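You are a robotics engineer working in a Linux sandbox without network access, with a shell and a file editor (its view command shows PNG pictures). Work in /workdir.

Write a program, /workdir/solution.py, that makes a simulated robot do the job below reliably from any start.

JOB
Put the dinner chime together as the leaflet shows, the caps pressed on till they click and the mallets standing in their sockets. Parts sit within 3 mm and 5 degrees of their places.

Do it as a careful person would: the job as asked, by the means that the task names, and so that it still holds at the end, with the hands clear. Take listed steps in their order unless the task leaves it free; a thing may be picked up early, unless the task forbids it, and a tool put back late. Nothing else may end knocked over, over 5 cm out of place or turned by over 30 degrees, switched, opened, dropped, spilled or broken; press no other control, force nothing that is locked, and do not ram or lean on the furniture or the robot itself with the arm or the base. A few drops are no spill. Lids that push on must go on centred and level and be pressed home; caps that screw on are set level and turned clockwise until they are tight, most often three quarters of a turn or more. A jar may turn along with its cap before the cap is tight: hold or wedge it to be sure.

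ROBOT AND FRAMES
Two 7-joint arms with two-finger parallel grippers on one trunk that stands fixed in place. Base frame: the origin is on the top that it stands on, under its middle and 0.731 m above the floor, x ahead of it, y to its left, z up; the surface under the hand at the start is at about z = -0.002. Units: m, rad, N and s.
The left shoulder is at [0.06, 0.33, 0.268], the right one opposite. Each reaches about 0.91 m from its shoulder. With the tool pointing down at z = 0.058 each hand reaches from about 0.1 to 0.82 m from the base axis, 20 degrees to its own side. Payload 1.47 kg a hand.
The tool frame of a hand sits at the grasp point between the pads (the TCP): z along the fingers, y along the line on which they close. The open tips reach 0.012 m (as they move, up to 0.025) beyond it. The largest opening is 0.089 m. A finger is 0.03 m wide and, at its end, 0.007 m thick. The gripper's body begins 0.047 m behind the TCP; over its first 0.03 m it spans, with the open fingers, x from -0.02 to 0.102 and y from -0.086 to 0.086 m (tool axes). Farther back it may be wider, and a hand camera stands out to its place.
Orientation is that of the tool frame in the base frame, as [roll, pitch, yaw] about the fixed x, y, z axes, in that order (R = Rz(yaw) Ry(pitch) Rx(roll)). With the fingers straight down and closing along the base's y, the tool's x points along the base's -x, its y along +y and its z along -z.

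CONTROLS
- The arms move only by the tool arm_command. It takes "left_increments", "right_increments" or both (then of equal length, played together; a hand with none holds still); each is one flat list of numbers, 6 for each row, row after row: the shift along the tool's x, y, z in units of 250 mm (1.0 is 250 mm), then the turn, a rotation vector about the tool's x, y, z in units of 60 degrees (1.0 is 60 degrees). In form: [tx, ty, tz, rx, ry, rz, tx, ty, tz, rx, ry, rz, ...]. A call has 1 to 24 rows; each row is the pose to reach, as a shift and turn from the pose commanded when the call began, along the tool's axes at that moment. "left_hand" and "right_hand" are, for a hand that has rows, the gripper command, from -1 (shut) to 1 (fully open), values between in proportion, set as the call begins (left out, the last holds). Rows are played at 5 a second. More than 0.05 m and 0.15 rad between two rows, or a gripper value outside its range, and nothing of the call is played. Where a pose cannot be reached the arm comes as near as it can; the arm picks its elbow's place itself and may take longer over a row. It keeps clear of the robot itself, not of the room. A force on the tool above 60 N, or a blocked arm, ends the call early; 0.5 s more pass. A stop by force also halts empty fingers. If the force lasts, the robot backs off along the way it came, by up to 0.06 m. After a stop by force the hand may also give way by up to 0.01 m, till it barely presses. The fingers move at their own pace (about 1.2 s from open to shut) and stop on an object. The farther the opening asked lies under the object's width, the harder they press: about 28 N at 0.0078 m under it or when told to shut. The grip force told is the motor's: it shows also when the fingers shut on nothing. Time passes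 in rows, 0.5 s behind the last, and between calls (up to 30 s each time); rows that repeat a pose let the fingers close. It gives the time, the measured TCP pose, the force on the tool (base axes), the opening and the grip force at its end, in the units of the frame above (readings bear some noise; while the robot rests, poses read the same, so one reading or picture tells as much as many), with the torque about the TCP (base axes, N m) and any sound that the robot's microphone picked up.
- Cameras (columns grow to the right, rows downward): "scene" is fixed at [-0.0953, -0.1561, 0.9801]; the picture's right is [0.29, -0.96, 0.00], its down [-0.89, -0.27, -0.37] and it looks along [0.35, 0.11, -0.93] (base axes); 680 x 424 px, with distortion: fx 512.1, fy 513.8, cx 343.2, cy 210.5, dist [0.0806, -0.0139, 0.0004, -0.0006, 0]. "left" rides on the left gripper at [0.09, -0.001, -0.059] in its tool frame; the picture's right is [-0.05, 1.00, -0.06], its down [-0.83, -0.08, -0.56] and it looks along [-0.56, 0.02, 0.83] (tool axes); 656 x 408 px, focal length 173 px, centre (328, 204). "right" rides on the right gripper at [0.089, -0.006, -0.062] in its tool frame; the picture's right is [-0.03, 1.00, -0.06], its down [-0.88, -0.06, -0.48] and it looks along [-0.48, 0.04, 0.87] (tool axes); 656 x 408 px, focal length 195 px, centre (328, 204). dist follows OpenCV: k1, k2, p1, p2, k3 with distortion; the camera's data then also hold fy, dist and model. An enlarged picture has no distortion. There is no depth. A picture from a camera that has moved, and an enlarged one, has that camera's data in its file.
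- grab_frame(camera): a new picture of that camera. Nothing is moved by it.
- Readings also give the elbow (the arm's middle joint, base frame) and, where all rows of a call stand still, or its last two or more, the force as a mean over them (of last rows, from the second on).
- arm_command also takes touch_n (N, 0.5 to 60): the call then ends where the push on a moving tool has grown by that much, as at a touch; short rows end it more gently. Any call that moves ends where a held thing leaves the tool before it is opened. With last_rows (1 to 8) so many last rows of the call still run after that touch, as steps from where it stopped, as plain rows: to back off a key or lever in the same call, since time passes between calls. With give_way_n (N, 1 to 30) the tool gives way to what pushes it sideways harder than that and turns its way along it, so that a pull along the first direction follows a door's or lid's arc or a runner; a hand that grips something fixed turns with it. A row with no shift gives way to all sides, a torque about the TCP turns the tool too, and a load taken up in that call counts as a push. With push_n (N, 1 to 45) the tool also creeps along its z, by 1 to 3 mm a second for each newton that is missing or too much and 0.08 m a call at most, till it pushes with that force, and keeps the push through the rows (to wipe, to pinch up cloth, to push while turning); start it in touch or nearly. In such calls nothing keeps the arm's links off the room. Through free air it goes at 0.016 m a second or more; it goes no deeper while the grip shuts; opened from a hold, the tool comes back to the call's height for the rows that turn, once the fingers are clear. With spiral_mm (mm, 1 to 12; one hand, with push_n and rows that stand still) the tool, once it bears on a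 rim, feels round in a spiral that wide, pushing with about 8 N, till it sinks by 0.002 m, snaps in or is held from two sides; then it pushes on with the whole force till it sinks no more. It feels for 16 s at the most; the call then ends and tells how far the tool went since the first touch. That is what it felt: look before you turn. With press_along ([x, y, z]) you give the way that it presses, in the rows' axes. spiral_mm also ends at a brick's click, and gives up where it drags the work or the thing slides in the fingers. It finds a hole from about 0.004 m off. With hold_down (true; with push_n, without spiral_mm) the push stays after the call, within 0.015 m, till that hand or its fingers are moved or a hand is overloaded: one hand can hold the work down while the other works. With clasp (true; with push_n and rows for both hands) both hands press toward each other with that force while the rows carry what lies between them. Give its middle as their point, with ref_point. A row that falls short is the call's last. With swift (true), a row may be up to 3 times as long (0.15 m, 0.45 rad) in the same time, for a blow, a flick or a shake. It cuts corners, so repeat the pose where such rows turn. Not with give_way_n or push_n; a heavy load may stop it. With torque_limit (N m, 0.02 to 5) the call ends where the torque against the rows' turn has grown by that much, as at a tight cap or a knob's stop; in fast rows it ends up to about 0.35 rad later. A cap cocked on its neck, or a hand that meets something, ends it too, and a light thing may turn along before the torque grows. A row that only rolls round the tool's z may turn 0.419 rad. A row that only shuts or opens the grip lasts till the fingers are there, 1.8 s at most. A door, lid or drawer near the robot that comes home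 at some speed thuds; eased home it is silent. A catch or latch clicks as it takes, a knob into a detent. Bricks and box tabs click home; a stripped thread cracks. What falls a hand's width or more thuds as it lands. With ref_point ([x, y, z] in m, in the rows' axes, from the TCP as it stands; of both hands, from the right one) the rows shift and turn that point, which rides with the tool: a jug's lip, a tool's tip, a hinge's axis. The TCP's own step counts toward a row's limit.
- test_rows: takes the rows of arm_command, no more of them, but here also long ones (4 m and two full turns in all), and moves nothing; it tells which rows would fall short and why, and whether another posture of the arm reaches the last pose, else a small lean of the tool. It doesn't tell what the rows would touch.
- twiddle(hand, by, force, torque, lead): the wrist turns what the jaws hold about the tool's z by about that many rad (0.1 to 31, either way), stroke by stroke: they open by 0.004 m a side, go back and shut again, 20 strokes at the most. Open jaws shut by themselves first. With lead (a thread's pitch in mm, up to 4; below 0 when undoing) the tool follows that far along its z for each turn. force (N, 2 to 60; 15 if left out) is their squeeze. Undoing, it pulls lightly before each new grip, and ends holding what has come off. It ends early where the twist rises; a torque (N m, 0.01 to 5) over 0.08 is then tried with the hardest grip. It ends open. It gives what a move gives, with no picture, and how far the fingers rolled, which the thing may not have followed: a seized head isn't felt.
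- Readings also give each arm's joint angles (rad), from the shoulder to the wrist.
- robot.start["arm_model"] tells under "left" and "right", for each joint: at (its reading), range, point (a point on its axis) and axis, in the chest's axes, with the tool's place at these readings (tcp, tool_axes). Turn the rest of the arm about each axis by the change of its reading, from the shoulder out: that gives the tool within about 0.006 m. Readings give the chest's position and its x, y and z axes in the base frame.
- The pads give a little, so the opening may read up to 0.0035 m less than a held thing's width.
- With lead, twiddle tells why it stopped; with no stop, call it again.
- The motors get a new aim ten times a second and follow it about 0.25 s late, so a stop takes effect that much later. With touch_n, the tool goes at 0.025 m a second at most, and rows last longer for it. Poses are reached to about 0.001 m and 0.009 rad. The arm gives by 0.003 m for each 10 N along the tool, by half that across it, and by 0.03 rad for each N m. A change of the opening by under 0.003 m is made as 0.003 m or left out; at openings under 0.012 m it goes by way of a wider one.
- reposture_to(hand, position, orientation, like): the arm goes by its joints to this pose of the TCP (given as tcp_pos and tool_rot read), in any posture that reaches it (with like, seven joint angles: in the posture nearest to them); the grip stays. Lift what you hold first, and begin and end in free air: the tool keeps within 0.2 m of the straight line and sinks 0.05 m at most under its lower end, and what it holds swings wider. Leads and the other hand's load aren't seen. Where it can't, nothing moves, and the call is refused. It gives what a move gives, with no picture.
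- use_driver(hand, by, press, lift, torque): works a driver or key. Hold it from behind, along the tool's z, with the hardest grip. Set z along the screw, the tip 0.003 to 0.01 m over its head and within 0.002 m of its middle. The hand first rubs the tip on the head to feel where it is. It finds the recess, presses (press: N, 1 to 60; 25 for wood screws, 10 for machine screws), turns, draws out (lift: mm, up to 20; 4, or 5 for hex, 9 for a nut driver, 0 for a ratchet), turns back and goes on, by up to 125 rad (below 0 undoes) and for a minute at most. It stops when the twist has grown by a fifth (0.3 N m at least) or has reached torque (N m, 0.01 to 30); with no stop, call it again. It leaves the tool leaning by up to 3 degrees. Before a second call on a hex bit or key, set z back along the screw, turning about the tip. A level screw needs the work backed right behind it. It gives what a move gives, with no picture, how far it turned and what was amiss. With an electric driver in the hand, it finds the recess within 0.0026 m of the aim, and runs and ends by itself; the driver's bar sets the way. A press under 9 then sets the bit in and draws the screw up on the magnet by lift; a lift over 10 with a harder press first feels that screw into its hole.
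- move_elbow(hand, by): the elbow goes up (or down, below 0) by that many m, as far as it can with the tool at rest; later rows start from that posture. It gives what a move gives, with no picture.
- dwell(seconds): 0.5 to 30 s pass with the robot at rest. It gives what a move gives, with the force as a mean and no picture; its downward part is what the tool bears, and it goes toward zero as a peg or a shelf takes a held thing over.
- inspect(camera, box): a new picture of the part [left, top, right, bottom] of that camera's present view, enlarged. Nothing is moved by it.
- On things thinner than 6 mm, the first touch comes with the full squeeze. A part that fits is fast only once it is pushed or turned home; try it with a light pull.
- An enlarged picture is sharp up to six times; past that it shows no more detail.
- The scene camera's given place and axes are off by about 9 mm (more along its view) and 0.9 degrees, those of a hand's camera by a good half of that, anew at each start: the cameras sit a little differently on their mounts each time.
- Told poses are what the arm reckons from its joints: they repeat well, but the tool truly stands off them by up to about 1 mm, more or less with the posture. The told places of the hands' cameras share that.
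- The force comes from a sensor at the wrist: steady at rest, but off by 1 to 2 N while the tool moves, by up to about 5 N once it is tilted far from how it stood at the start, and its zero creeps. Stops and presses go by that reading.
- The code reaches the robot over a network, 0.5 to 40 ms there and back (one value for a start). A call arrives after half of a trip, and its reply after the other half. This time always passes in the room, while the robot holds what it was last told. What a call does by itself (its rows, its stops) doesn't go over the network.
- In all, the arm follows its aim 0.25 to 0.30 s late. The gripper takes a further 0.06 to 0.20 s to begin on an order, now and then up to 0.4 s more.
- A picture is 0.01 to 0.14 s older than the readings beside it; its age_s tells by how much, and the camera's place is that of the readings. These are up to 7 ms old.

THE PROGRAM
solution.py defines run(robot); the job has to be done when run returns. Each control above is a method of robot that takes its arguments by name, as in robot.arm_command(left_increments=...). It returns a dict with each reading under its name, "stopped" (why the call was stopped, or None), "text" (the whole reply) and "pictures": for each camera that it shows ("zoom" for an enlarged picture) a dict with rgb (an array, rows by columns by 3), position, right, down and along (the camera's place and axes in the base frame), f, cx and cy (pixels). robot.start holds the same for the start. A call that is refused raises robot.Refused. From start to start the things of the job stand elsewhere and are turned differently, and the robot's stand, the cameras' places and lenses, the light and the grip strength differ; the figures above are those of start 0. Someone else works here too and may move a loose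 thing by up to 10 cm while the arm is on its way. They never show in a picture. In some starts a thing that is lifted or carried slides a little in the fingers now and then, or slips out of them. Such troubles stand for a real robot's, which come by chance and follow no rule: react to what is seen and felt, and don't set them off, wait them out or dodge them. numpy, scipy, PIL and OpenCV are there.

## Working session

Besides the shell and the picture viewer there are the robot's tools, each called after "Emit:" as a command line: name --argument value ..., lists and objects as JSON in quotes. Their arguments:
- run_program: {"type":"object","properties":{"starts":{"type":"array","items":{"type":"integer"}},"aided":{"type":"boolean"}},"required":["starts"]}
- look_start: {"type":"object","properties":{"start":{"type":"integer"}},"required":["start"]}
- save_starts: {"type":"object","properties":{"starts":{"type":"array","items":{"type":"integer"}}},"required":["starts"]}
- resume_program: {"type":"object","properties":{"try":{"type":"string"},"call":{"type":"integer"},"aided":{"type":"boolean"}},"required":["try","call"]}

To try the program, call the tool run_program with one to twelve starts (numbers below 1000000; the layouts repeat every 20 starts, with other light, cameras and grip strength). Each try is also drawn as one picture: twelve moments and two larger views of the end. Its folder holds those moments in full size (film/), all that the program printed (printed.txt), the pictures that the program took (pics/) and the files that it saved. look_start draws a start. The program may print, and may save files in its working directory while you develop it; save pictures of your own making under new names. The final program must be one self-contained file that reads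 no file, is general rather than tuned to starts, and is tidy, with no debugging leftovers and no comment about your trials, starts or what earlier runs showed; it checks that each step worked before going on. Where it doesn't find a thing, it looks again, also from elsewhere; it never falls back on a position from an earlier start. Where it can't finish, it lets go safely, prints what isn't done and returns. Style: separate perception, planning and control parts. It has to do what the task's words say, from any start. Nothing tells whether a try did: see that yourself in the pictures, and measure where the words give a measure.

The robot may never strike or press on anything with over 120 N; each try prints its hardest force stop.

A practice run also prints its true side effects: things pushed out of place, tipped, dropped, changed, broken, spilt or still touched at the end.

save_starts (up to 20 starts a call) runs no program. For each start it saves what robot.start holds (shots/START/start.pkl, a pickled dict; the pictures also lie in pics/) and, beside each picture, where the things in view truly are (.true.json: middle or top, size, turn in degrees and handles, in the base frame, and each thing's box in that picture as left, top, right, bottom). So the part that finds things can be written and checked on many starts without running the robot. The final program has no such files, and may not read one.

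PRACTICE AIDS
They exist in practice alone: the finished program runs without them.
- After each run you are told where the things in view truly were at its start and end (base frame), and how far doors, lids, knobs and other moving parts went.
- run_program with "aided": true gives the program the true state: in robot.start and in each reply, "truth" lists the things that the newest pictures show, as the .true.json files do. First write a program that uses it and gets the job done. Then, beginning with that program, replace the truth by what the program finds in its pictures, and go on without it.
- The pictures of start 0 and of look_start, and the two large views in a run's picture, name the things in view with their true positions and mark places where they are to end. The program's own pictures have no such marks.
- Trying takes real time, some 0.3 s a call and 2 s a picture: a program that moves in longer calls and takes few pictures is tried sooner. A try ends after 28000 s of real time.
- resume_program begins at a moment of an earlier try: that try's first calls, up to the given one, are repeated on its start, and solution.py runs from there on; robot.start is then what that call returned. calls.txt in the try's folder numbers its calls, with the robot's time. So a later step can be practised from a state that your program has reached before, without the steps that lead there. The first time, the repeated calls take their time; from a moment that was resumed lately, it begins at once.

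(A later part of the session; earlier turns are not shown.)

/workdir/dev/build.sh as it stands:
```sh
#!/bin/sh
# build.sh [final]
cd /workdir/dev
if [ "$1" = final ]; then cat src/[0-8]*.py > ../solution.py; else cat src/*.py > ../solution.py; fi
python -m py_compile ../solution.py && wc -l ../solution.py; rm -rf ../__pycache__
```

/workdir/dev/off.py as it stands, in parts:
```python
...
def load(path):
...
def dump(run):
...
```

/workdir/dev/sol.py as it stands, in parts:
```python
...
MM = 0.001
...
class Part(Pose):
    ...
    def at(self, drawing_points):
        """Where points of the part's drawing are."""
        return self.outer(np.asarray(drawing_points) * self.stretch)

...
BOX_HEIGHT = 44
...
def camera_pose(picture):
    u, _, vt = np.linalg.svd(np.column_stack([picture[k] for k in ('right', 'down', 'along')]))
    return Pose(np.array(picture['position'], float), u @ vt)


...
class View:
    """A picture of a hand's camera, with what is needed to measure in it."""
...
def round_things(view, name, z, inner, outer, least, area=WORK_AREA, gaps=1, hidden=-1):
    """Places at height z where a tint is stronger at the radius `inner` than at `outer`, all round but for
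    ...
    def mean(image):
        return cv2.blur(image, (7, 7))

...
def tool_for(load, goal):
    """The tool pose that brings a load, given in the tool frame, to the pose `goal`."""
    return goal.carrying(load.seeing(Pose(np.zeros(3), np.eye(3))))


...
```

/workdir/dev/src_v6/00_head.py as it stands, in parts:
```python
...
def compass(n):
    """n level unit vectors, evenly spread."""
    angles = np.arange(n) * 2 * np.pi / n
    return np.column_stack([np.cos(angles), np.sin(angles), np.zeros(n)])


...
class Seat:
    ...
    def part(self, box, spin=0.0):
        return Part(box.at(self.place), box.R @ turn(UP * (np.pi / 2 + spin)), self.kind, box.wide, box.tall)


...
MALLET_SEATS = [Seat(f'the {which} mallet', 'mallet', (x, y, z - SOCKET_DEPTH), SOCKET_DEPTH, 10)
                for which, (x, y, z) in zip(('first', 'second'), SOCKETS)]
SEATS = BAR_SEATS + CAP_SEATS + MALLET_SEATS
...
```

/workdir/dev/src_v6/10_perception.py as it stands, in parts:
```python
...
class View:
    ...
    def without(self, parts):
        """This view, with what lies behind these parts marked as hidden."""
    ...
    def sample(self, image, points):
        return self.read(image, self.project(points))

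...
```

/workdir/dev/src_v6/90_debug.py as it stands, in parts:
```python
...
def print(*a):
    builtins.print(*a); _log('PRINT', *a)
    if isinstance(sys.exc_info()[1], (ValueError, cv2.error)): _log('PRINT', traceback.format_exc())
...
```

View /workdir/runs/054_start300/film.png

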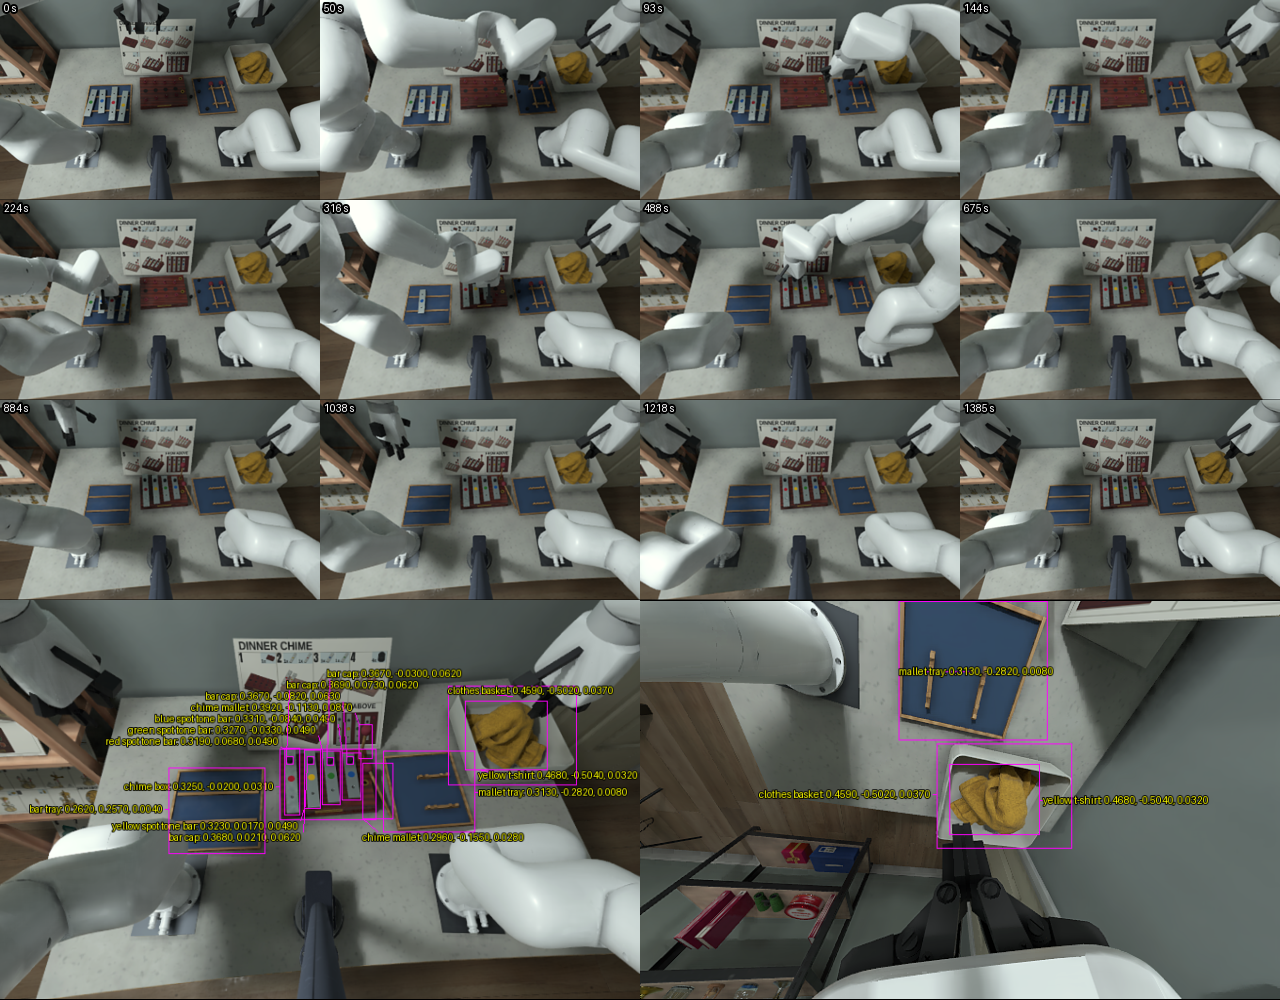

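```bash
cd /workdir/runs/054_start300 && ls && ls pics | wc -l && ls pics | tail -20 && ls film && sed -n 470,540p calls.txt | cut -c1-200; cat /workdir/dev/src/90_debug.py
```

```text
calls.txt
film
film.png
pics
printed.txt
solution.py
616
975_zoom.json
975_zoom.png
977_zoom.json
977_zoom.png
980_zoom.json
980_zoom.png
982_zoom.json
982_zoom.png
984_zoom.json
984_zoom.png
989_zoom.json
989_zoom.png
991_zoom.json
991_zoom.png
993_zoom.json
993_zoom.png
997_zoom.json
997_zoom.png
999_zoom.json
999_zoom.png
00_0s.png
01_50s.png
02_93s.png
03_144s.png
04_224s.png
05_316s.png
06_488s.png
07_675s.png
08_884s.png
09_1038s.png
10_1218s.png
11_1385s.png
470 754.4 s arm_command
471 754.5 s inspect
472 756.2 s arm_command
473 756.3 s inspect
474 758.1 s arm_command
475 758.1 s inspect
476 758.5 s test_rows
477 762.6 s arm_command
478 762.9 s test_rows
479 767.4 s arm_command
480 768.2 s arm_command
481 768.2 s inspect
482 770.0 s arm_command
483 770.1 s inspect
484 771.8 s arm_command
485 771.9 s inspect
486 772.6 s test_rows
487 776.4 s arm_command
488 776.4 s inspect
489 778.2 s arm_command
490 778.3 s inspect
491 780.0 s arm_command
492 780.1 s inspect
493 780.9 s test_rows
494 785.5 s arm_command
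495 787.8 s arm_command
496 787.9 s inspect
497 789.7 s arm_command
498 789.7 s inspect
499 791.5 s arm_command
500 791.5 s inspect
501 791.9 s test_rows
502 795.1 s arm_command
503 795.1 s inspect
504 796.9 s arm_command
505 796.9 s inspect
506 798.7 s arm_command
507 798.8 s inspect
508 799.0 s test_rows
509 803.6 s arm_command
510 804.3 s arm_command
511 804.6 s test_rows
512 809.1 s arm_command
513 810.5 s arm_command
514 810.5 s inspect
515 812.3 s arm_command
516 812.4 s inspect
517 814.2 s arm_command
518 814.2 s inspect
519 814.6 s test_rows
520 818.6 s arm_command
521 818.6 s inspect
522 820.4 s arm_command
523 820.4 s inspect
524 822.2 s arm_command
525 822.2 s inspect
526 822.7 s test_rows
527 827.2 s arm_command
528 830.2 s arm_command
529 830.2 s inspect
530 832.0 s arm_command
531 832.0 s inspect
532 833.8 s arm_command
533 833.9 s inspect
534 834.5 s test_rows
535 838.4 s arm_command
536 838.5 s inspect
537 840.2 s arm_command
538 840.3 s inspect
539 842.1 s arm_command
540 842.1 s inspect


# ---- development layer (never part of the final file) ----
import sys, pickle, time, traceback, builtins
np.set_printoptions(suppress=True, linewidth=200, precision=1)
_LOG = open('log.txt', 'w'); _VIEWS = []; _STATE = dict(truth=None, clock=0, calls=0)
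def _log(*a):
    builtins.print(f"{_STATE['clock']:6.1f} c{_STATE['calls']} v{len(_VIEWS)-1}", *a, file=_LOG, flush=True)
def print(*a):
    builtins.print(*a); _log('PRINT', *a)
    if isinstance(sys.exc_info()[1], (ValueError, cv2.error)): _log('PRINT', traceback.format_exc())
class _Robot:
    def __init__(s, r): s.r = r; s.start = r.start; s.Refused = r.Refused
    def __getattr__(s, n):
        def call(**k):
            _STATE['calls'] += 1
            try: r = getattr(s.r, n)(**k)
            except s.r.Refused as e:
                _log('REFUSED', n, e); raise
            _STATE['clock'] = r.get('clock', _STATE['clock'])
            if r.get('truth') and n in ('inspect', 'grab_frame'): _STATE['truth'] = r['truth']
            if n == 'test_rows' and 'every row' not in r['text']: _log('  short:', r['text'][:160].replace('\n', ' '))
            odd = {x: r[x] for x in r if x == 'heard' or 'reach' in x and n not in ('test_rows', 'move_elbow')}
            if r['stopped'] and 'as much as was asked' not in r['stopped'] or odd: _log('  reply', r['stopped'], odd)
            return r
        return call
def _err(p):
    if p is None: return 'None'
    s = f'{p.kind} m{p.match:.2f} at{p.p*1000}'
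    name = {'box': 'chime box', 'cap': 'bar cap', 'mallet': 'chime mallet'}.get(p.kind, p.kind + ' spot tone bar')
    T = [t for t in _STATE['truth'] or [] if t['name'] == name]
    tilt = np.degrees(np.arccos(np.clip(p.R[2, 2], -1, 1)))
    if not T: return s + f' tilt{tilt:.1f}'
    c = p.at((0, 0, {'box': -9.5, 'cap': 0, 'mallet': 80}.get(p.kind, -4)))
    t = min(T, key=lambda t: distance(c, t['centre']))
    s += f" err{(c - t['centre'])*1000} tilt{tilt:.1f}/{t.get('tilt')}"
    if p.kind not in ('cap', 'mallet'): s += f" dyaw{(np.degrees(bearing(p.R[:, 0])) - t['yaw'] + 45) % 90 - 45:.1f}"
    if p.kind == 'mallet': s += f" tall{p.tall:.3f}/{t['size'][2]/.16:.3f}"
    return s
def _wrap(owner, name, after):
    g = owner if isinstance(owner, dict) else None
    f = g[name] if g else getattr(owner, name)
    def w(*a, **k):
        r = f(*a, **k)
        try: after(r, *a, **k)
        except Exception as e: _log('debug error', name, repr(e))
        return r
    g.__setitem__(name, w) if g else setattr(owner, name, w)
def _pose(p):
    lean = swing(-UP, p.R[:, 2])
    return f'{p.p*1000} h{np.degrees(bearing(-lean.T @ p.R[:, 0])):.0f} tilt{np.degrees(np.arcsin(p.R[2, 0])):.0f} roll{np.degrees(np.arcsin(p.R[2, 1])):.0f}'
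def _keep(v, arm, *a, **k):
    _VIEWS.append(dict(side=arm.side, rgb=cv2.imencode('.png', v.rgb)[1], told=(v.told.p, v.told.R), f=v.f, centre=v.centre, tool=(v.tool.p, v.tool.R),
                       width=v.width, truth=_STATE['truth'], load=arm.load and vars(arm.load), pinch=getattr(arm, 'pinch', None), joints=arm.joints, call=_STATE['calls'], loose=[vars(p) for p in _JOB[0].bench.loose],
                       box=_JOB[0].bench.box and vars(_JOB[0].bench.box), filled=[s.name for s in _JOB[0].bench.filled]))
_JOB = []
_wrap(Assembly, '__init__', lambda r, s, *a: _JOB.append(s))
_wrap(Arm, 'look', _keep)
_wrap(Arm, 'choose', lambda r, s, ways, costs, room: _log(' choose', s.side, f'cost{costs[r[0]]:.1f} rank{int((costs < costs[r[0]]).sum())}', _pose(ways[r[0]][-1]), f'top{r[1][0].p[2]*1000:.0f} q{s.joints}'))
_wrap(Arm, 'feel', lambda r, s, shift, *a: _log('  feel', r, f'of{shift[2]*1000:.1f} z{s.tool.p[2]*1000:.1f} w{s.width*1000:.1f} F{s.force}'))
_wrap(Scout, 'calibrate', lambda r, s: _log('cal', _err(s.bench.box), f'wide{s.bench.box.wide:.4f}', [a.camera.error * 1000 for a in s.arms]))
_wrap(Scout, 'seek_box', lambda r, s: _log('seek', _err(s.bench.box)))
_wrap(Scout, 'survey', lambda r, s, arm, *a: [_log('survey', arm.side, _err(p)) for p in s.bench.loose if p.p[1] * arm.outward > -0.12])
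_wrap(Scout, 'examine', lambda r, *a: _log('examine', _err(r)))
_wrap(Scout, 'track_box', lambda r, s, *a: _log(' track', r, _err(s.bench.box)))
_wrap(globals(), 'held_part', lambda r, p, v, *a: _log(' held', _err(r), 'moved', (r.p - p.p) @ v.tool.R * 1000, turn_of(r.R @ p.R.T) @ v.tool.R / DEG, f'w{v.width*1000:.1f}/{p.girth*1000:.1f}'))
_wrap(globals(), 'fit', lambda r, *a, **k: _STATE.__setitem__('fit', r))
_wrap(globals(), 'as_seated', lambda r, p, *a: _log(' sits', r is not None, _err(_STATE['fit']), 'off', (_STATE['fit'].p - p.p) * 1000))
_wrap(Assembly, 'pick', lambda r, *a: _log(' picked', r))
_wrap(globals(), 'still_there', lambda r, *a: _log(' hover', r, _err(_STATE['fit'])))
_wrap(globals(), 'tightness', lambda r, *a: _log(f' tight {r.min():.1f}'))
_wrap(Assembly, 'straighten', lambda r, *a: _log('STRAIGHTENED'))
_wrap(Assembly, 'nudge', lambda r, *a: _log('NUDGED'))
_wrap(Assembly, 'set_down', lambda r, *a: _log('SET DOWN'))
_wrap(Scout, 'look_round', lambda r, s, place, kind: _log('ROUND', place * 1000, [_err(p) for p in s.bench.loose if p.kind == kind]))
_wrap(Arm, 'unwind', lambda r, s: _STATE['calls'] > 5 and _log('UNWOUND', s.side))
_wrap(Assembly, 'insert', lambda r, s, arm, seat: _log('SEATED', seat.name))
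_wrap(Arm, 'play', lambda r, s, *a, **k: np.linalg.norm(s.force) > 9 and _log('   force', s.force, s.tool.p * 1000))
_run = run
def run(robot):
    t0 = time.process_time()
    try: _run(_Robot(robot))
    except Exception as e: _log(traceback.format_exc()); print('CRASH', repr(e))
    job = _JOB[0]
    print(f"clock {_STATE['clock']:.0f} calls {_STATE['calls']} views {len(_VIEWS)} cpu {time.process_time()-t0:.0f}")
    pickle.dump(dict(views=_VIEWS, cams={a.side: dict(mount=(a.camera.told_mount.p, a.camera.told_mount.R), f=a.camera.f, error=a.camera.error, white=a.camera.white) for a in job.arms},
                     clutter=job.bench.clutter.astype(np.float32), wood=job.bench.woodwork.astype(np.float32)), open('dump.pkl', 'wb'))
```

```bash
cd /workdir/runs/054_start300 && ls pics | sort -n | awk -F_ '$1>=430 && $1<=560' | grep png | tr '\n' ' '; sed -n 440,470p calls.txt | tr '\n' ';'; cat /workdir/dev/mont.py /workdir/dev/resume.py; cat /workdir/dev/off.py
```

```text
432_zoom.png 434_zoom.png 436_zoom.png 442_zoom.png 451_zoom.png 452_zoom.png 461_zoom.png 463_zoom.png 465_zoom.png 473_zoom.png 485_zoom.png 487_zoom.png 489_zoom.png 493_zoom.png 495_zoom.png 497_zoom.png 501_zoom.png 503_zoom.png 505_zoom.png 509_zoom.png 511_zoom.png 513_zoom.png 517_zoom.png 519_zoom.png 521_zoom.png 527_zoom.png 529_zoom.png 531_zoom.png 534_zoom.png 536_zoom.png 538_zoom.png 542_zoom.png 544_zoom.png 546_zoom.png 550_zoom.png 552_zoom.png 554_zoom.png 440 716.1 s inspect;441 717.9 s arm_command;442 717.9 s inspect;443 719.7 s arm_command;444 719.7 s inspect;445 720.4 s test_rows;446 724.9 s arm_command;447 726.5 s arm_command;448 726.5 s inspect;449 728.3 s arm_command;450 728.4 s inspect;451 730.1 s arm_command;452 730.2 s inspect;453 730.5 s test_rows;454 735.1 s arm_command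;455 736.7 s arm_command;456 736.7 s inspect;457 738.5 s arm_command;458 738.5 s inspect;459 740.3 s arm_command;460 740.4 s inspect;461 741.0 s test_rows;462 745.6 s arm_command;463 746.7 s arm_command;464 746.8 s inspect;465 748.6 s arm_command;466 748.6 s inspect;467 750.4 s arm_command;468 750.4 s inspect;469 750.9 s test_rows;470 754.4 s arm_command;import sys, cv2, numpy as np
out, cols, scale = sys.argv[1], int(sys.argv[2]), float(sys.argv[3])
ims = []
for p in sys.argv[4:]:
    flip = p.endswith('!'); im = cv2.imread(p.rstrip('!'))
    if flip: im = im[::-1, ::-1]
    ims.append(cv2.resize(im, (int(656 * scale), int(408 * scale)), interpolation=cv2.INTER_AREA))
while len(ims) % cols: ims.append(ims[0] * 0)
cv2.imwrite(out, np.vstack([np.hstack(ims[k:k + cols]) for k in range(0, len(ims), cols)]))
"""resume.py RUN CALL [extra.py]: builds a dev solution.py that takes over the state of an earlier try"""
import sys,re,pickle,base64,zlib,glob,numpy as np
run,call=sys.argv[1],int(sys.argv[2])
d=pickle.load(open(f'/workdir/runs/{run}/dump.pkl','rb')); st=pickle.load(open('/workdir/shots/0/start.pkl','rb'))
if 'call' in d['views'][0]: e=[e for e in d['views'] if e['call']<=call][-1]
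else: e=d['views'][[int(m[2]) for l in open(f'/workdir/runs/{run}/log.txt') if (m:=re.search(r' c(\d+) v(\d+)',l)) and int(m[1])<=call][-1]]
filled=[l.split('SEATED ')[1].strip() for l in open(f'/workdir/runs/{run}/log.txt') if 'SEATED' in l and int(re.search(r' c(\d+) ',l)[1])<=call]
S=dict(cams=d['cams'],clutter=d['clutter'].astype(np.float16),wood=d['wood'],box=e['box'],filled=sorted(set(e['filled']+filled)),loose=e.get('loose',[]),arm_model=st['arm_model'],load=e['load'],pinch=e['pinch'],side=e['side'])
if e['load']: S['taken']=max([p for p in [x for x in d['views'] if x['call']<=call and not x['load']][-1]['loose'] if p['kind']==e['load']['kind']],key=lambda p:-abs(p['tall']-e['load']['tall']))
blob=base64.b85encode(zlib.compress(pickle.dumps(S))).decode()
src=''.join(open(f).read() for f in sorted(glob.glob('/workdir/dev/src/*.py')))
src+=f'''
import base64, zlib
_S = pickle.loads(zlib.decompress(base64.b85decode({blob!r})))
_STATE['calls'] = {call}
def _bearings(self):
    b = self.bench
    b.box, b.clutter, b.woodwork, b.loose = Part(**_S['box']), _S['clutter'].astype(float), _S['wood'].astype(float), [Part(**p) for p in _S['loose']]
    b.filled = [s for s in BAR_SEATS + CAP_SEATS + MALLET_SEATS if s.name in _S['filled']]
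    _JOB[0].clicked = [s for s in b.filled if s in CAP_SEATS]
    for a in self.arms: a.camera.error, a.camera.white = _S['cams'][a.side]['error'], _S['cams'][a.side]['white']
    for a in self.arms:
        if _S['load'] and a.side == _S['side'] and a.holds(Part(**_S['load'])): a.load, a.pinch, _JOB[0].taken_from = Part(**_S['load']), _S['pinch'], Part(**_S['taken'])
    Arm.unwind = _unwind
_unwind = Arm.unwind; Arm.unwind = lambda s: None; Scout.get_bearings = _bearings
_run2 = run
def run(robot):
    pics = {{k: dict(position=c['mount'][0], right=c['mount'][1][:, 0], down=c['mount'][1][:, 1], along=c['mount'][1][:, 2], f=c['f'], rgb=np.zeros((408, 656, 3))) for k, c in _S['cams'].items()}}
    r = robot.dwell(seconds=0.5); _STATE['calls'] += 1
    for k, p in pics.items():
        R = Rotation.from_euler('xyz', r[k + '_tool_rot']).as_matrix()
        for n in ('position', 'right', 'down', 'along'): p[n] = R @ p[n]
        p['position'] = p['position'] + r[k + '_tcp_pos']
    robot.start = dict(r, pictures=pics, arm_model=_S['arm_model'])
    _run2(robot)
'''
if len(sys.argv)>3: src+=open(sys.argv[3]).read()
open('/workdir/solution.py','w').write(src); compile(src,'s','exec'); print(len(src),S['filled'])
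import pickle, glob, time, sys, warnings
src=''.join(open(f).read() for f in sorted(glob.glob('/workdir/dev/src/[0-8]*.py')))
open('/workdir/dev/sol.py','w').write(src)
sys.path.insert(0,'/workdir/dev')
from sol import *
def load(path):
    d=pickle.load(open(path,'rb')); cams={}; views=[]
    for side,(Rm,tm,f) in d['mount'].items():
        pic=dict(right=Rm[:,0],down=Rm[:,1],along=Rm[:,2],position=tm,f=f,rgb=np.zeros((408,656,3)))
        cams[side]=Camera(pic,Pose(np.zeros(3),np.eye(3)))
    for e in d['log']:
        if 'read' not in e: continue
        s=e['side']; r=e['read'][s]
        tool=Pose(np.array(r[s+'_tcp_pos']),Rotation.from_euler('xyz',r[s+'_tool_rot']).as_matrix())
        v=View(e['pic'],cams[s],tool,r[s+'_width']); v.tag=e['tag']; v.side=s; views.append(v)
    return d,cams,views
def draw(v,parts=(),covered=(),gamma=.7,mask=True):
    im=(255*np.clip(v.rgb/v.camera.white/255,0,1)**gamma).astype(np.uint8)[:,:,::-1].copy()
    if mask: im[cv2.morphologyEx(v.open,cv2.MORPH_GRADIENT,np.ones((2,2)))>0]=(255,0,255)
    for p in parts:
        if p is None: continue
        for st in (box_strokes(p,v,covered,True) if p.kind=="box" else outline(p,v)):
            for q in v.project(p.at(st[0])).round().astype(int):
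                if 0<=q[0]<im.shape[1] and 0<=q[1]<im.shape[0]: im[q[1],q[0]]=(0,255,0)
    return im
def sheet(ims,cols,name='/workdir/dev/a.png',scale=1):
    ims=[cv2.resize(i,None,fx=scale,fy=scale,interpolation=cv2.INTER_AREA) for i in ims]
    while len(ims)%cols: ims.append(ims[0]*0)
    cv2.imwrite(name,np.vstack([np.hstack(ims[k:k+cols]) for k in range(0,len(ims),cols)]))
def yaw(p): return np.degrees(np.arctan2(p.R[1,0],p.R[0,0]))
np.set_printoptions(suppress=True,linewidth=200,precision=3)
ALL={s.name:s for s in BAR_SEATS+CAP_SEATS+MALLET_SEATS}
def dump(run):
    d=pickle.load(open(glob.glob(f'/workdir/runs/{run}/dump.pkl')[0],'rb')); cams={}; views=[]
    for side,c in d['cams'].items():
        p,R=c['mount']; cam=cams[side]=Camera(dict(right=R[:,0],down=R[:,1],along=R[:,2],position=p,f=c['f'],rgb=np.zeros((408,656,3))),Pose(np.zeros(3),np.eye(3)))
        cam.error,cam.white=c['error'],c['white']
    class L(dict):
        def __missing__(s,k):
            e=d['views'][k]; p,R=e['told']
            v=View(dict(right=R[:,0],down=R[:,1],along=R[:,2],position=p,f=e['f'],cx=e['centre'][0]+.5,cy=e['centre'][1]+.5,rgb=cv2.imdecode(e['rgb'],1)),cams[e['side']],Pose(*e['tool']),e['width'])
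            v.side,v.truth,v.pinch,v.k=e['side'],e['truth'],e['pinch'],k
            v.load=e['load'] and Part(**e['load']); v.box=e['box'] and Part(**e['box']); v.filled=[ALL[n] for n in e['filled']]; v.covered=[x.kind for x in v.filled if x in BAR_SEATS]
            s[k]=v; return v
    return d,cams,L()
```

```bash
cd /workdir/runs/054_start300/pics && python /workdir/dev/mont.py /workdir/dev/a.png 3 0.9 473_zoom.png 485_zoom.png 487_zoom.png 489_zoom.png 493_zoom.png 495_zoom.png 497_zoom.png 501_zoom.png 503_zoom.png
```

```text
(no output)
```

View /workdir/dev/a.png

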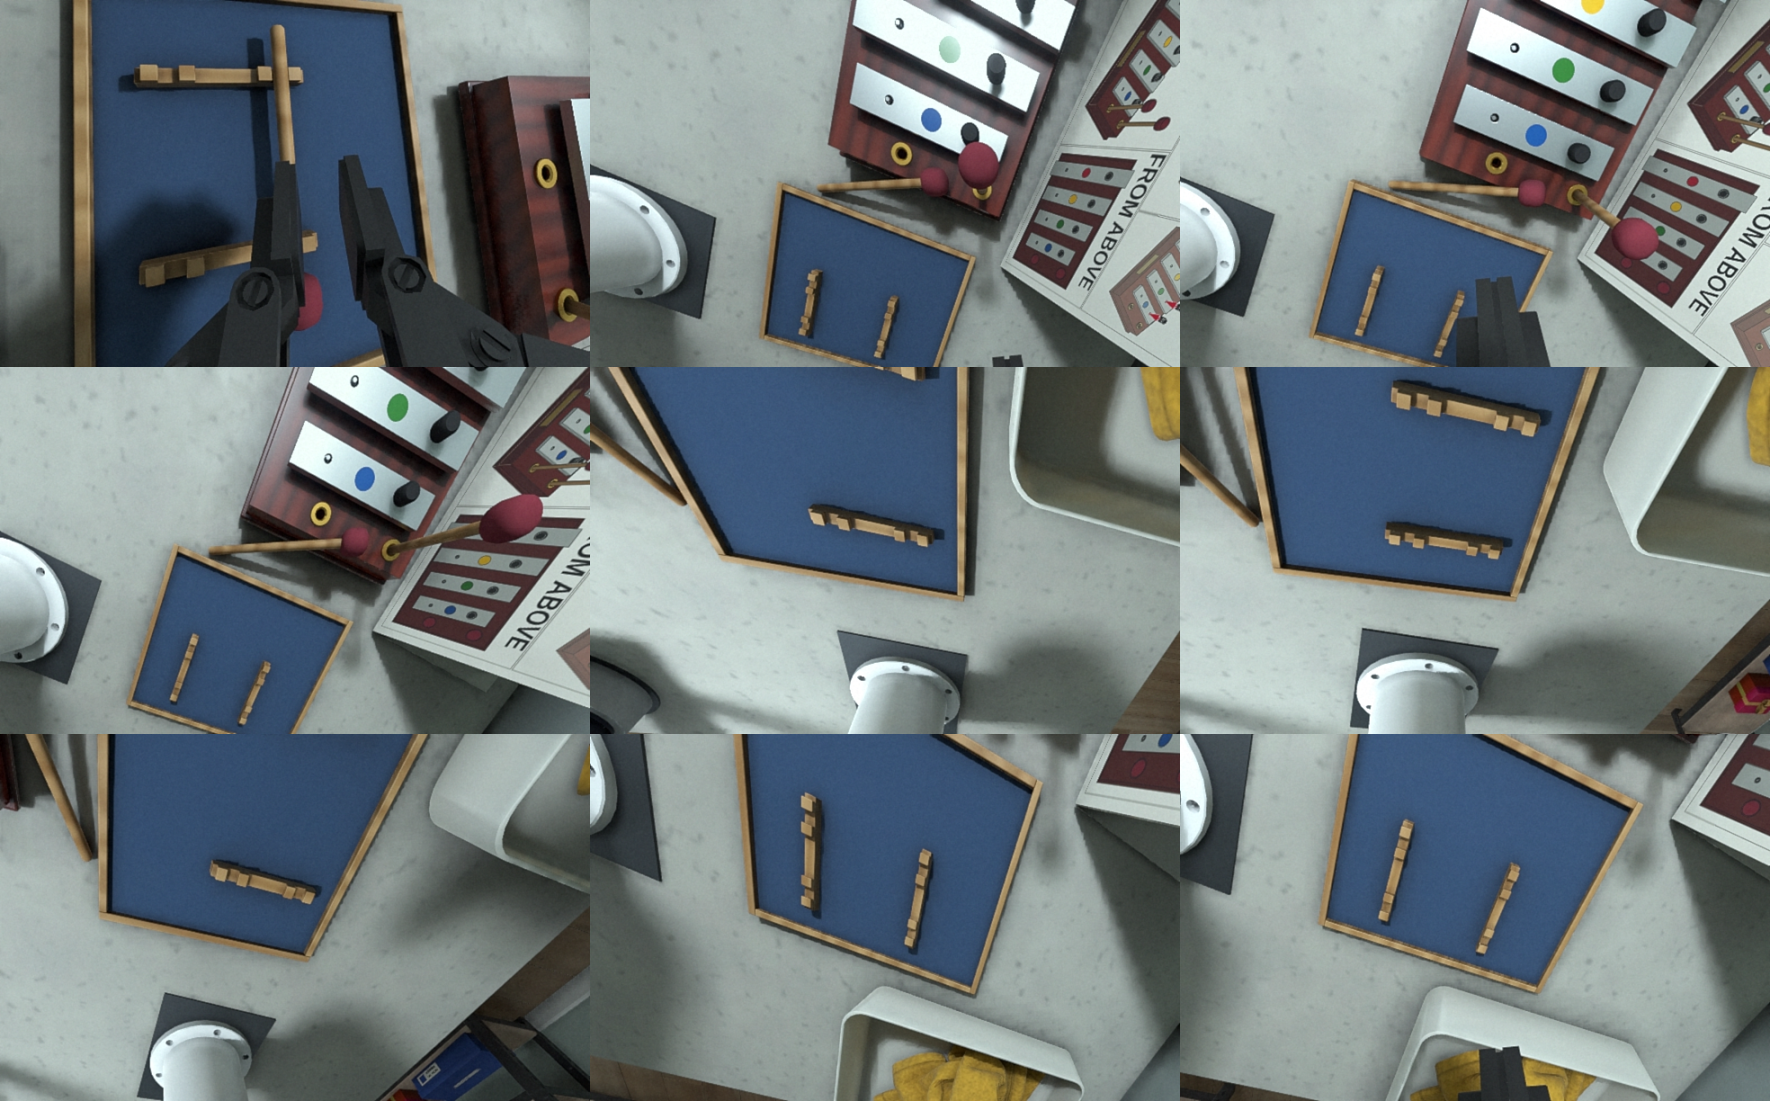

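```bash
cd /workdir/dev && ./build.sh
```

```text
2311 ../solution.py
```

Emit:
run_program --starts '[300,301]' --aided true

```text
start 300: the program ran to its end; ended at 835 s after 512 calls; force stops 0; side effects: none; picture: runs/055_start300/film.png
truly, at the start (base frame, m): chime box middle [0.324, -0.02, 0.031], turned -86.0 degrees; red spot tone bar middle [0.263, 0.231, 0.014], turned 92.0 degrees; yellow spot tone bar middle [0.248, 0.18, 0.014], turned 87.0 degrees; green spot tone bar middle [0.265, 0.342, 0.014], turned 86.0 degrees; blue spot tone bar middle [0.272, 0.289, 0.014], turned -85.0 degrees; chime mallet middle [0.307, -0.283, 0.017], turned -85.0 degrees; chime mallet middle [0.311, -0.337, 0.017], turned -85.0 degrees; bar cap middle [0.301, -0.168, 0.005], turned -82.0 degrees; bar cap middle [0.23, -0.241, 0.011], turned 49.0 degrees; bar cap middle [0.329, -0.212, 0.011], turned -113.0 degrees; bar cap middle [0.399, -0.219, 0.011], turned 154.0 degrees; yellow t-shirt middle [0.468, -0.504, 0.032], its own corners (two of the hem, then the upper outer ends) [[0.459, -0.429, 0.003], [0.471, -0.497, 0.003], [0.378, -0.557, 0.003], [0.538, -0.447, 0.003]], the middle of its top edge [0.452, -0.586, 0.006], 21% lying open; clothes basket middle [0.459, -0.502, 0.037], turned -176.0 degrees; leaflet middle [0.538, 0.011, 0.118], turned -89.0 degrees; mallet tray middle [0.313, -0.283, 0.008], turned -85.0 degrees; bar tray middle [0.262, 0.257, 0.004], turned -88.0 degrees
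truly, at the end (base frame, m): chime box middle [0.324, -0.02, 0.031], turned -86.0 degrees; red spot tone bar middle [0.318, 0.068, 0.049], turned 94.0 degrees; yellow spot tone bar middle [0.322, 0.018, 0.049], turned 94.0 degrees; green spot tone bar middle [0.326, -0.033, 0.049], turned -86.0 degrees; blue spot tone bar middle [0.329, -0.085, 0.049], turned -86.0 degrees; chime mallet middle [0.39, -0.113, 0.087], turned -34.0 degrees; chime mallet middle [0.312, -0.12, 0.087], turned 123.0 degrees; bar cap middle [0.366, -0.03, 0.062], turned -59.0 degrees; bar cap middle [0.367, 0.021, 0.062], turned 113.0 degrees; bar cap middle [0.369, 0.073, 0.062], turned -89.0 degrees; bar cap middle [0.365, -0.082, 0.062], turned 137.0 degrees; mallet tray middle [0.313, -0.283, 0.008], turned -85.0 degrees; yellow t-shirt middle [0.468, -0.504, 0.032], its own corners (two of the hem, then the upper outer ends) [[0.459, -0.429, 0.003], [0.471, -0.497, 0.003], [0.378, -0.557, 0.003], [0.538, -0.447, 0.003]], the middle of its top edge [0.452, -0.586, 0.006], 21% lying open; clothes basket middle [0.459, -0.502, 0.037], turned -176.0 degrees; bar tray middle [0.262, 0.257, 0.004], turned -88.0 degrees
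While fitting the second mallet: it has slipped out of the fingers.
The chime is put together.
clock 835 calls 512 views 125 cpu 53

start 301: the program ran to its end; ended at 809 s after 507 calls; force stops 0; side effects: none; picture: runs/055_start301/film.png
truly, at the start (base frame, m): chime box middle [0.258, 0.034, 0.036], turned -173.0 degrees; red spot tone bar middle [0.367, 0.414, 0.016], turned -92.0 degrees; yellow spot tone bar middle [0.384, 0.304, 0.016], turned -87.0 degrees; green spot tone bar middle [0.373, 0.348, 0.016], turned -88.0 degrees; blue spot tone bar middle [0.391, 0.238, 0.016], turned -102.0 degrees; chime mallet middle [0.388, -0.276, 0.018], turned -90.0 degrees; chime mallet middle [0.388, -0.33, 0.018], turned -90.0 degrees; bar cap middle [0.207, -0.282, 0.006], turned -120.0 degrees; bar cap middle [0.278, -0.142, 0.006], turned -109.0 degrees; bar cap middle [0.341, -0.162, 0.006], turned 74.0 degrees; bar cap middle [0.454, -0.237, 0.012], turned 97.0 degrees; mallet tray middle [0.396, -0.277, 0.008], turned -91.0 degrees; leaflet middle [0.65, 0.017, 0.149], turned -91.0 degrees; bar tray middle [0.382, 0.33, 0.005], turned -87.0 degrees; yellow t-shirt middle [0.516, -0.538, 0.036], its own corners (two of the hem, then the upper outer ends) [[0.515, -0.454, 0.004], [0.521, -0.531, 0.004], [0.41, -0.586, 0.003], [0.601, -0.483, 0.003]], the middle of its top edge [0.488, -0.626, 0.007], 21% lying open; clothes basket middle [0.507, -0.534, 0.039], turned 178.0 degrees
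truly, at the end (base frame, m): chime box middle [0.259, 0.034, 0.036], turned -173.0 degrees; red spot tone bar middle [0.347, 0.045, 0.056], turned -173.0 degrees; yellow spot tone bar middle [0.296, 0.039, 0.056], turned -173.0 degrees; green spot tone bar middle [0.245, 0.032, 0.056], turned -173.0 degrees; blue spot tone bar middle [0.194, 0.025, 0.056], turned -173.0 degrees; chime mallet middle [0.158, 0.04, 0.101], turned 94.0 degrees; chime mallet middle [0.168, -0.037, 0.101], turned 14.0 degrees; bar cap middle [0.199, -0.011, 0.071], turned 161.0 degrees; bar cap middle [0.25, -0.009, 0.071], turned -72.0 degrees; bar cap middle [0.302, -0.007, 0.071], turned 131.0 degrees; bar cap middle [0.353, -0.006, 0.071], turned 137.0 degrees; bar tray middle [0.382, 0.33, 0.005], turned -87.0 degrees; mallet tray middle [0.396, -0.275, 0.008], turned -90.0 degrees; yellow t-shirt middle [0.516, -0.538, 0.036], its own corners (two of the hem, then the upper outer ends) [[0.515, -0.454, 0.004], [0.521, -0.531, 0.004], [0.41, -0.586, 0.003], [0.601, -0.483, 0.003]], the middle of its top edge [0.488, -0.626, 0.007], 21% lying open; clothes basket middle [0.507, -0.534, 0.039], turned 178.0 degrees
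The chime is put together.
clock 809 calls 507 views 120 cpu 57
```

```bash
cd /workdir/dev && cat /workdir/runs/054_start300/pics/485_zoom.json; cat >> off.py <<'EOF'

import json
def picview(run,k,cam,width=0.0):
    f=glob.glob(f'/workdir/runs/{run}/pics/{k:03d}_*.json')[0]; j=json.load(open(f))
    j['rgb']=cv2.imread(f[:-5]+'.png')[:,:,::-1].copy()
    told=camera_pose(j); tool=tool_for(cam.told_mount,told)
    return View(j,cam,tool,width)
EOF
cat > t78.py <<'EOF'
from off import *
import sol
d,cams,V=dump('055_start300'); box=V[len(d['views'])-1].box
views=[picview('054_start300',k,cams['right']) for k in (485,487,489)]
table=box.at((0,0,-BOX_HEIGHT))[2]
for z in (table+.025, box.p[2]+.012):
  for v in views:
    P=round_things(v,'red',z,6*MM,18*MM*box.wide,0.03,((.1,-.35),(.5,.05)),3,0)
    print(z,len(P),P[:8,:2].ravel())
    P=round_things(v,'red',z,6*MM,18*MM*box.wide,0.005,((.1,-.35),(.5,.05)),3,0)
    print('   low',len(P),P[:8,:2].ravel())
for v,(x,y) in zip(views,((382,203),(391,214),(394,194))):
    im=v.image
    print('head',im[y-3:y+3,x-3:x+3].mean((0,1)),[ (im[y+dy,x+dx].round()) for dx,dy in ((22,0),(0,-22),(-22,-10),(16,16),(0,22))])
EOF
python t78.py
```

```text
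{"position": [0.4097, -0.1379, 0.3307], "right": [0.8953, 0.4408, 0.0627], "down": [0.3969, -0.8539, 0.3367], "along": [0.2019, -0.2766, -0.9395], "f": 299.2, "cx": 461.6, "cy": 354.0, "age_s": 0.04}0.021820558106052955 26 [ 0.261 -0.278  0.266 -0.331  0.348 -0.271  0.489 -0.151  0.263 -0.295  0.353 -0.329  0.411 -0.124  0.349 -0.286]
   low 71 [ 0.261 -0.278  0.266 -0.331  0.348 -0.271  0.489 -0.151  0.263 -0.295  0.353 -0.329  0.411 -0.124  0.349 -0.286]
0.021820558106052955 30 [ 0.416 -0.099  0.258 -0.276  0.359 -0.056  0.294 -0.061  0.323 -0.059  0.393 -0.054  0.401  0.004  0.259 -0.291]
   low 71 [ 0.416 -0.099  0.258 -0.276  0.359 -0.056  0.294 -0.061  0.323 -0.059  0.393 -0.054  0.401  0.004  0.259 -0.291]
0.021820558106052955 26 [ 0.343 -0.273  0.344 -0.288  0.348 -0.331  0.49  -0.144  0.4    0.02   0.346 -0.315  0.46  -0.15   0.419 -0.109]
   low 65 [ 0.343 -0.273  0.344 -0.288  0.348 -0.331  0.49  -0.144  0.4    0.02   0.346 -0.315  0.46  -0.15   0.419 -0.109]
0.050948865143679856 23 [ 0.279 -0.316  0.275 -0.264  0.49  -0.151  0.276 -0.279  0.279 -0.288  0.354 -0.26   0.473 -0.01   0.41  -0.125]
   low 70 [ 0.279 -0.316  0.275 -0.264  0.49  -0.151  0.276 -0.279  0.279 -0.288  0.354 -0.26   0.473 -0.01   0.41  -0.125]
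0.050948865143679856 31 [ 0.49  -0.153  0.321 -0.061  0.354 -0.059  0.339 -0.06   0.403 -0.099  0.388 -0.005  0.479 -0.011  0.256 -0.09 ]
   low 67 [ 0.49  -0.153  0.321 -0.061  0.354 -0.059  0.339 -0.06   0.403 -0.099  0.388 -0.005  0.479 -0.011  0.256 -0.09 ]
0.050948865143679856 30 [ 0.489 -0.148  0.334 -0.269  0.386 -0.003  0.338 -0.318  0.44  -0.158  0.335 -0.296  0.404 -0.121  0.379 -0.051]
   low 68 [ 0.489 -0.148  0.334 -0.269  0.386 -0.003  0.338 -0.318  0.44  -0.158  0.335 -0.296  0.404 -0.121  0.379 -0.051]
head [115.288  49.136  61.614] [array([75., 52., 53.], dtype=float32), array([74., 58., 61.], dtype=float32), array([78., 48., 49.], dtype=float32), array([25., 18., 19.], dtype=float32), array([35., 34., 32.], dtype=float32)]
head [144.328  62.85   78.293] [array([98., 52., 49.], dtype=float32), array([80., 47., 46.], dtype=float32), array([89., 42., 38.], dtype=float32), array([45., 42., 39.], dtype=float32), array([55., 51., 46.], dtype=float32)]
head [120.719  51.177  64.734] [array([85., 55., 55.], dtype=float32), array([85., 61., 61.], dtype=float32), array([101.,  61.,  59.], dtype=float32), array([76., 40., 38.], dtype=float32), array([44., 26., 25.], dtype=float32)]
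```

```bash
cd /workdir/dev && cat > t79.py <<'EOF'
from off import *
import os
seen=set()
for f in sorted(glob.glob('/workdir/runs/0[3-5]*_start*/dump.pkl'),reverse=True):
    run=f.split('/')[3]; st=run.split('start')[1]
    if st in seen: continue
    d,cams,V=dump(run); n=len(d['views'])
    if n<3 or len(d['views'][-1]['filled'])<10: continue
    seen.add(st)
    H=[];W=[]
    for k in range(n-3,n):
        v=V[k]; box=v.box
        for s in MALLET_SEATS:
            m=s.part(box); c,ok=v.sample(v.image,m.mark+np.array([r*MM*compass(12) for r in (3,7)])); H+=list(c[ok])
        c,ok=v.without([s.part(box) for s in SEATS]).sample(v.image,box.at(np.array([[(x,y,0) for x in (88,96,104,112) for y in (-74,-60,-48,5,20,35)]]))); W+=list(c[ok])
    def f(C):
        C=np.array(C); t=C.sum(1)+25; q=lambda a:np.percentile(a,[15,50,85]).round(3)
        return f'{np.median(C,0).round()} r-g{q((C[:,0]-C[:,1])/t)} b-g{q((C[:,2]-C[:,1])/t)}'
    print(st,f(H),'|',f(W))
EOF
python t79.py
```

```text
301 [143.  70.  76.] r-g[0.229 0.232 0.236] b-g[0.015 0.019 0.021] | [111.  68.  62.] r-g[0.14  0.162 0.187] b-g[-0.034 -0.024 -0.01 ]
300 [132.  56.  71.] r-g[0.26  0.266 0.27 ] b-g[0.048 0.05  0.053] | [103.  52.  48.] r-g[0.191 0.22  0.242] b-g[-0.023 -0.016 -0.007]
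275 [129.  65.  63.] r-g[0.225 0.228 0.23 ] b-g[-0.02  -0.007 -0.006] | [97. 57. 40.] r-g[0.129 0.187 0.202] b-g[-0.083 -0.073 -0.043]
267 [130.  70.  77.] r-g[0.192 0.198 0.204] b-g[0.018 0.025 0.028] | [127.  86.  83.] r-g[0.092 0.124 0.15 ] b-g[-0.019 -0.01   0.   ]
256 [101.  49.  53.] r-g[0.226 0.228 0.231] b-g[0.012 0.015 0.018] | [93. 60. 57.] r-g[0.072 0.119 0.15 ] b-g[-0.026 -0.011  0.008]
251 [95. 45. 50.] r-g[0.227 0.234 0.239] b-g[0.017 0.022 0.026] | [60. 39. 34.] r-g[0.061 0.122 0.147] b-g[-0.038 -0.029 -0.021]
248 [104.  46.  69.] r-g[0.233 0.235 0.239] b-g[0.093 0.095 0.097] | [79. 41. 46.] r-g[0.165 0.188 0.213] b-g[0.021 0.028 0.032]
241 [100.  51.  47.] r-g[0.209 0.215 0.224] b-g[-0.025 -0.02  -0.015] | [81. 51. 38.] r-g[0.131 0.156 0.174] b-g[-0.078 -0.062 -0.036]
255 [119.  63.  62.] r-g[0.201 0.207 0.211] b-g[-0.009 -0.005 -0.001] | [100.  62.  47.] r-g[0.144 0.171 0.186] b-g[-0.075 -0.067 -0.056]
247 [103.  47.  67.] r-g[0.226 0.229 0.231] b-g[0.075 0.081 0.083] | [93. 57. 63.] r-g[0.108 0.144 0.191] b-g[0.018 0.023 0.029]
235 [129.  64.  73.] r-g[0.216 0.223 0.228] b-g[0.022 0.03  0.033] | [101.  56.  48.] r-g[0.172 0.188 0.206] b-g[-0.042 -0.034 -0.027]
231 [83. 44. 51.] r-g[0.185 0.188 0.192] b-g[0.029 0.032 0.033] | [60. 41. 39.] r-g[0.035 0.093 0.118] b-g[-0.023 -0.015 -0.007]
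239 [105.  47.  54.] r-g[0.245 0.251 0.254] b-g[0.026 0.029 0.031] | [89. 53. 45.] r-g[0.12  0.162 0.197] b-g[-0.041 -0.033 -0.024]
238 [129.  60.  76.] r-g[0.235 0.24  0.244] b-g[0.051 0.054 0.057] | [106.  62.  62.] r-g[0.064 0.171 0.198] b-g[-0.012 -0.003  0.017]
234 [113.  52.  59.] r-g[0.24  0.244 0.246] b-g[0.023 0.026 0.029] | [83. 46. 39.] r-g[0.173 0.203 0.218] b-g[-0.037 -0.031 -0.023]
233 [119.  53.  59.] r-g[0.251 0.258 0.264] b-g[0.019 0.025 0.029] | [94. 59. 56.] r-g[0.025 0.122 0.151] b-g[-0.022 -0.012  0.012]
228 [97. 54. 57.] r-g[0.182 0.184 0.186] b-g[0.01  0.013 0.014] | [74. 47. 42.] r-g[0.123 0.134 0.156] b-g[-0.042 -0.029 -0.02 ]
223 [111.  63.  52.] r-g[0.187 0.192 0.197] b-g[-0.048 -0.044 -0.04 ] | [94. 60. 40.] r-g[0.113 0.146 0.162] b-g[-0.101 -0.095 -0.075]
222 [179.  74.  63.] r-g[0.298 0.301 0.304] b-g[-0.041 -0.034 -0.032] | [137.  68.  38.] r-g[0.228 0.261 0.279] b-g[-0.123 -0.114 -0.098]
221 [97. 59. 54.] r-g[0.157 0.16  0.163] b-g[-0.023 -0.02  -0.018] | [82. 59. 47.] r-g[0.085 0.101 0.12 ] b-g[-0.062 -0.052 -0.041]
200 [133.  56.  65.] r-g[0.272 0.275 0.278] b-g[0.027 0.033 0.035] | [104.  49.  41.] r-g[0.224 0.242 0.259] b-g[-0.045 -0.037 -0.031]
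206 [118.  56.  67.] r-g[0.23  0.233 0.236] b-g[0.035 0.038 0.04 ] | [94. 52. 46.] r-g[0.185 0.201 0.216] b-g[-0.032 -0.025 -0.017]
212 [114.  54.  54.] r-g[0.232 0.237 0.242] b-g[-0.01  -0.005 -0.002] | [77. 44. 33.] r-g[0.143 0.183 0.207] b-g[-0.075 -0.062 -0.044]
210 [108.  49.  63.] r-g[0.238 0.24  0.243] b-g[0.055 0.058 0.06 ] | [99. 58. 60.] r-g[0.118 0.165 0.187] b-g[0.    0.009 0.021]
209 [102.  57.  64.] r-g[0.18  0.182 0.185] b-g[0.025 0.027 0.03 ] | [78. 51. 46.] r-g[0.116 0.131 0.149] b-g[-0.03  -0.022 -0.016]
207 [146.  80.  78.] r-g[0.19  0.195 0.201] b-g[-0.01  -0.006 -0.004] | [132.  90.  75.] r-g[0.083 0.122 0.156] b-g[-0.057 -0.044 -0.028]
205 [120.  56.  52.] r-g[0.241 0.247 0.252] b-g[-0.023 -0.017 -0.014] | [93. 52. 34.] r-g[0.177 0.196 0.212] b-g[-0.098 -0.086 -0.076]
204 [130.  70.  60.] r-g[0.202 0.208 0.214] b-g[-0.043 -0.039 -0.034] | [92. 61. 42.] r-g[0.095 0.145 0.167] b-g[-0.099 -0.086 -0.064]
180 [129.  70.  50.] r-g[0.211 0.216 0.221] b-g[-0.079 -0.072 -0.068] | [99. 62. 29.] r-g[0.154 0.172 0.185] b-g[-0.156 -0.143 -0.128]
185 [116.  56.  63.] r-g[0.227 0.231 0.235] b-g[0.011 0.022 0.025] | [93. 50. 41.] r-g[0.194 0.205 0.219] b-g[-0.046 -0.041 -0.033]
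176 [114.  55.  72.] r-g[0.212 0.216 0.221] b-g[0.058 0.062 0.065] | [83. 63. 68.] r-g[0.03  0.091 0.128] b-g[0.008 0.019 0.032]
175 [119.  53.  59.] r-g[0.255 0.258 0.262] b-g[0.022 0.025 0.027] | [94. 49. 43.] r-g[0.176 0.21  0.244] b-g[-0.046 -0.033 -0.018]
161 [105.  62.  56.] r-g[0.172 0.176 0.178] b-g[-0.027 -0.024 -0.022] | [79. 55. 42.] r-g[0.049 0.097 0.133] b-g[-0.072 -0.06  -0.046]
159 [113.  55.  52.] r-g[0.235 0.239 0.242] b-g[-0.02  -0.017 -0.015] | [89. 55. 44.] r-g[0.108 0.146 0.195] b-g[-0.08  -0.052 -0.034]
158 [115.  61.  55.] r-g[0.203 0.207 0.209] b-g[-0.025 -0.023 -0.021] | [95. 66. 51.] r-g[0.062 0.128 0.158] b-g[-0.069 -0.05  -0.014]
154 [91. 47. 53.] r-g[0.201 0.206 0.211] b-g[0.025 0.03  0.033] | [70. 40. 37.] r-g[0.129 0.159 0.176] b-g[-0.021 -0.017 -0.013]
153 [90. 45. 44.] r-g[0.208 0.216 0.224] b-g[-0.009 -0.003  0.002] | [69. 46. 42.] r-g[0.062 0.107 0.133] b-g[-0.037 -0.023  0.003]
151 [120.  53.  50.] r-g[0.27  0.275 0.282] b-g[-0.017 -0.013 -0.01 ] | [75. 46. 38.] r-g[0.137 0.171 0.2  ] b-g[-0.063 -0.047 -0.027]
148 [140.  65.  66.] r-g[0.252 0.257 0.262] b-g[-0.002  0.007  0.009] | [116.  63.  48.] r-g[0.166 0.208 0.236] b-g[-0.073 -0.061 -0.046]
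```

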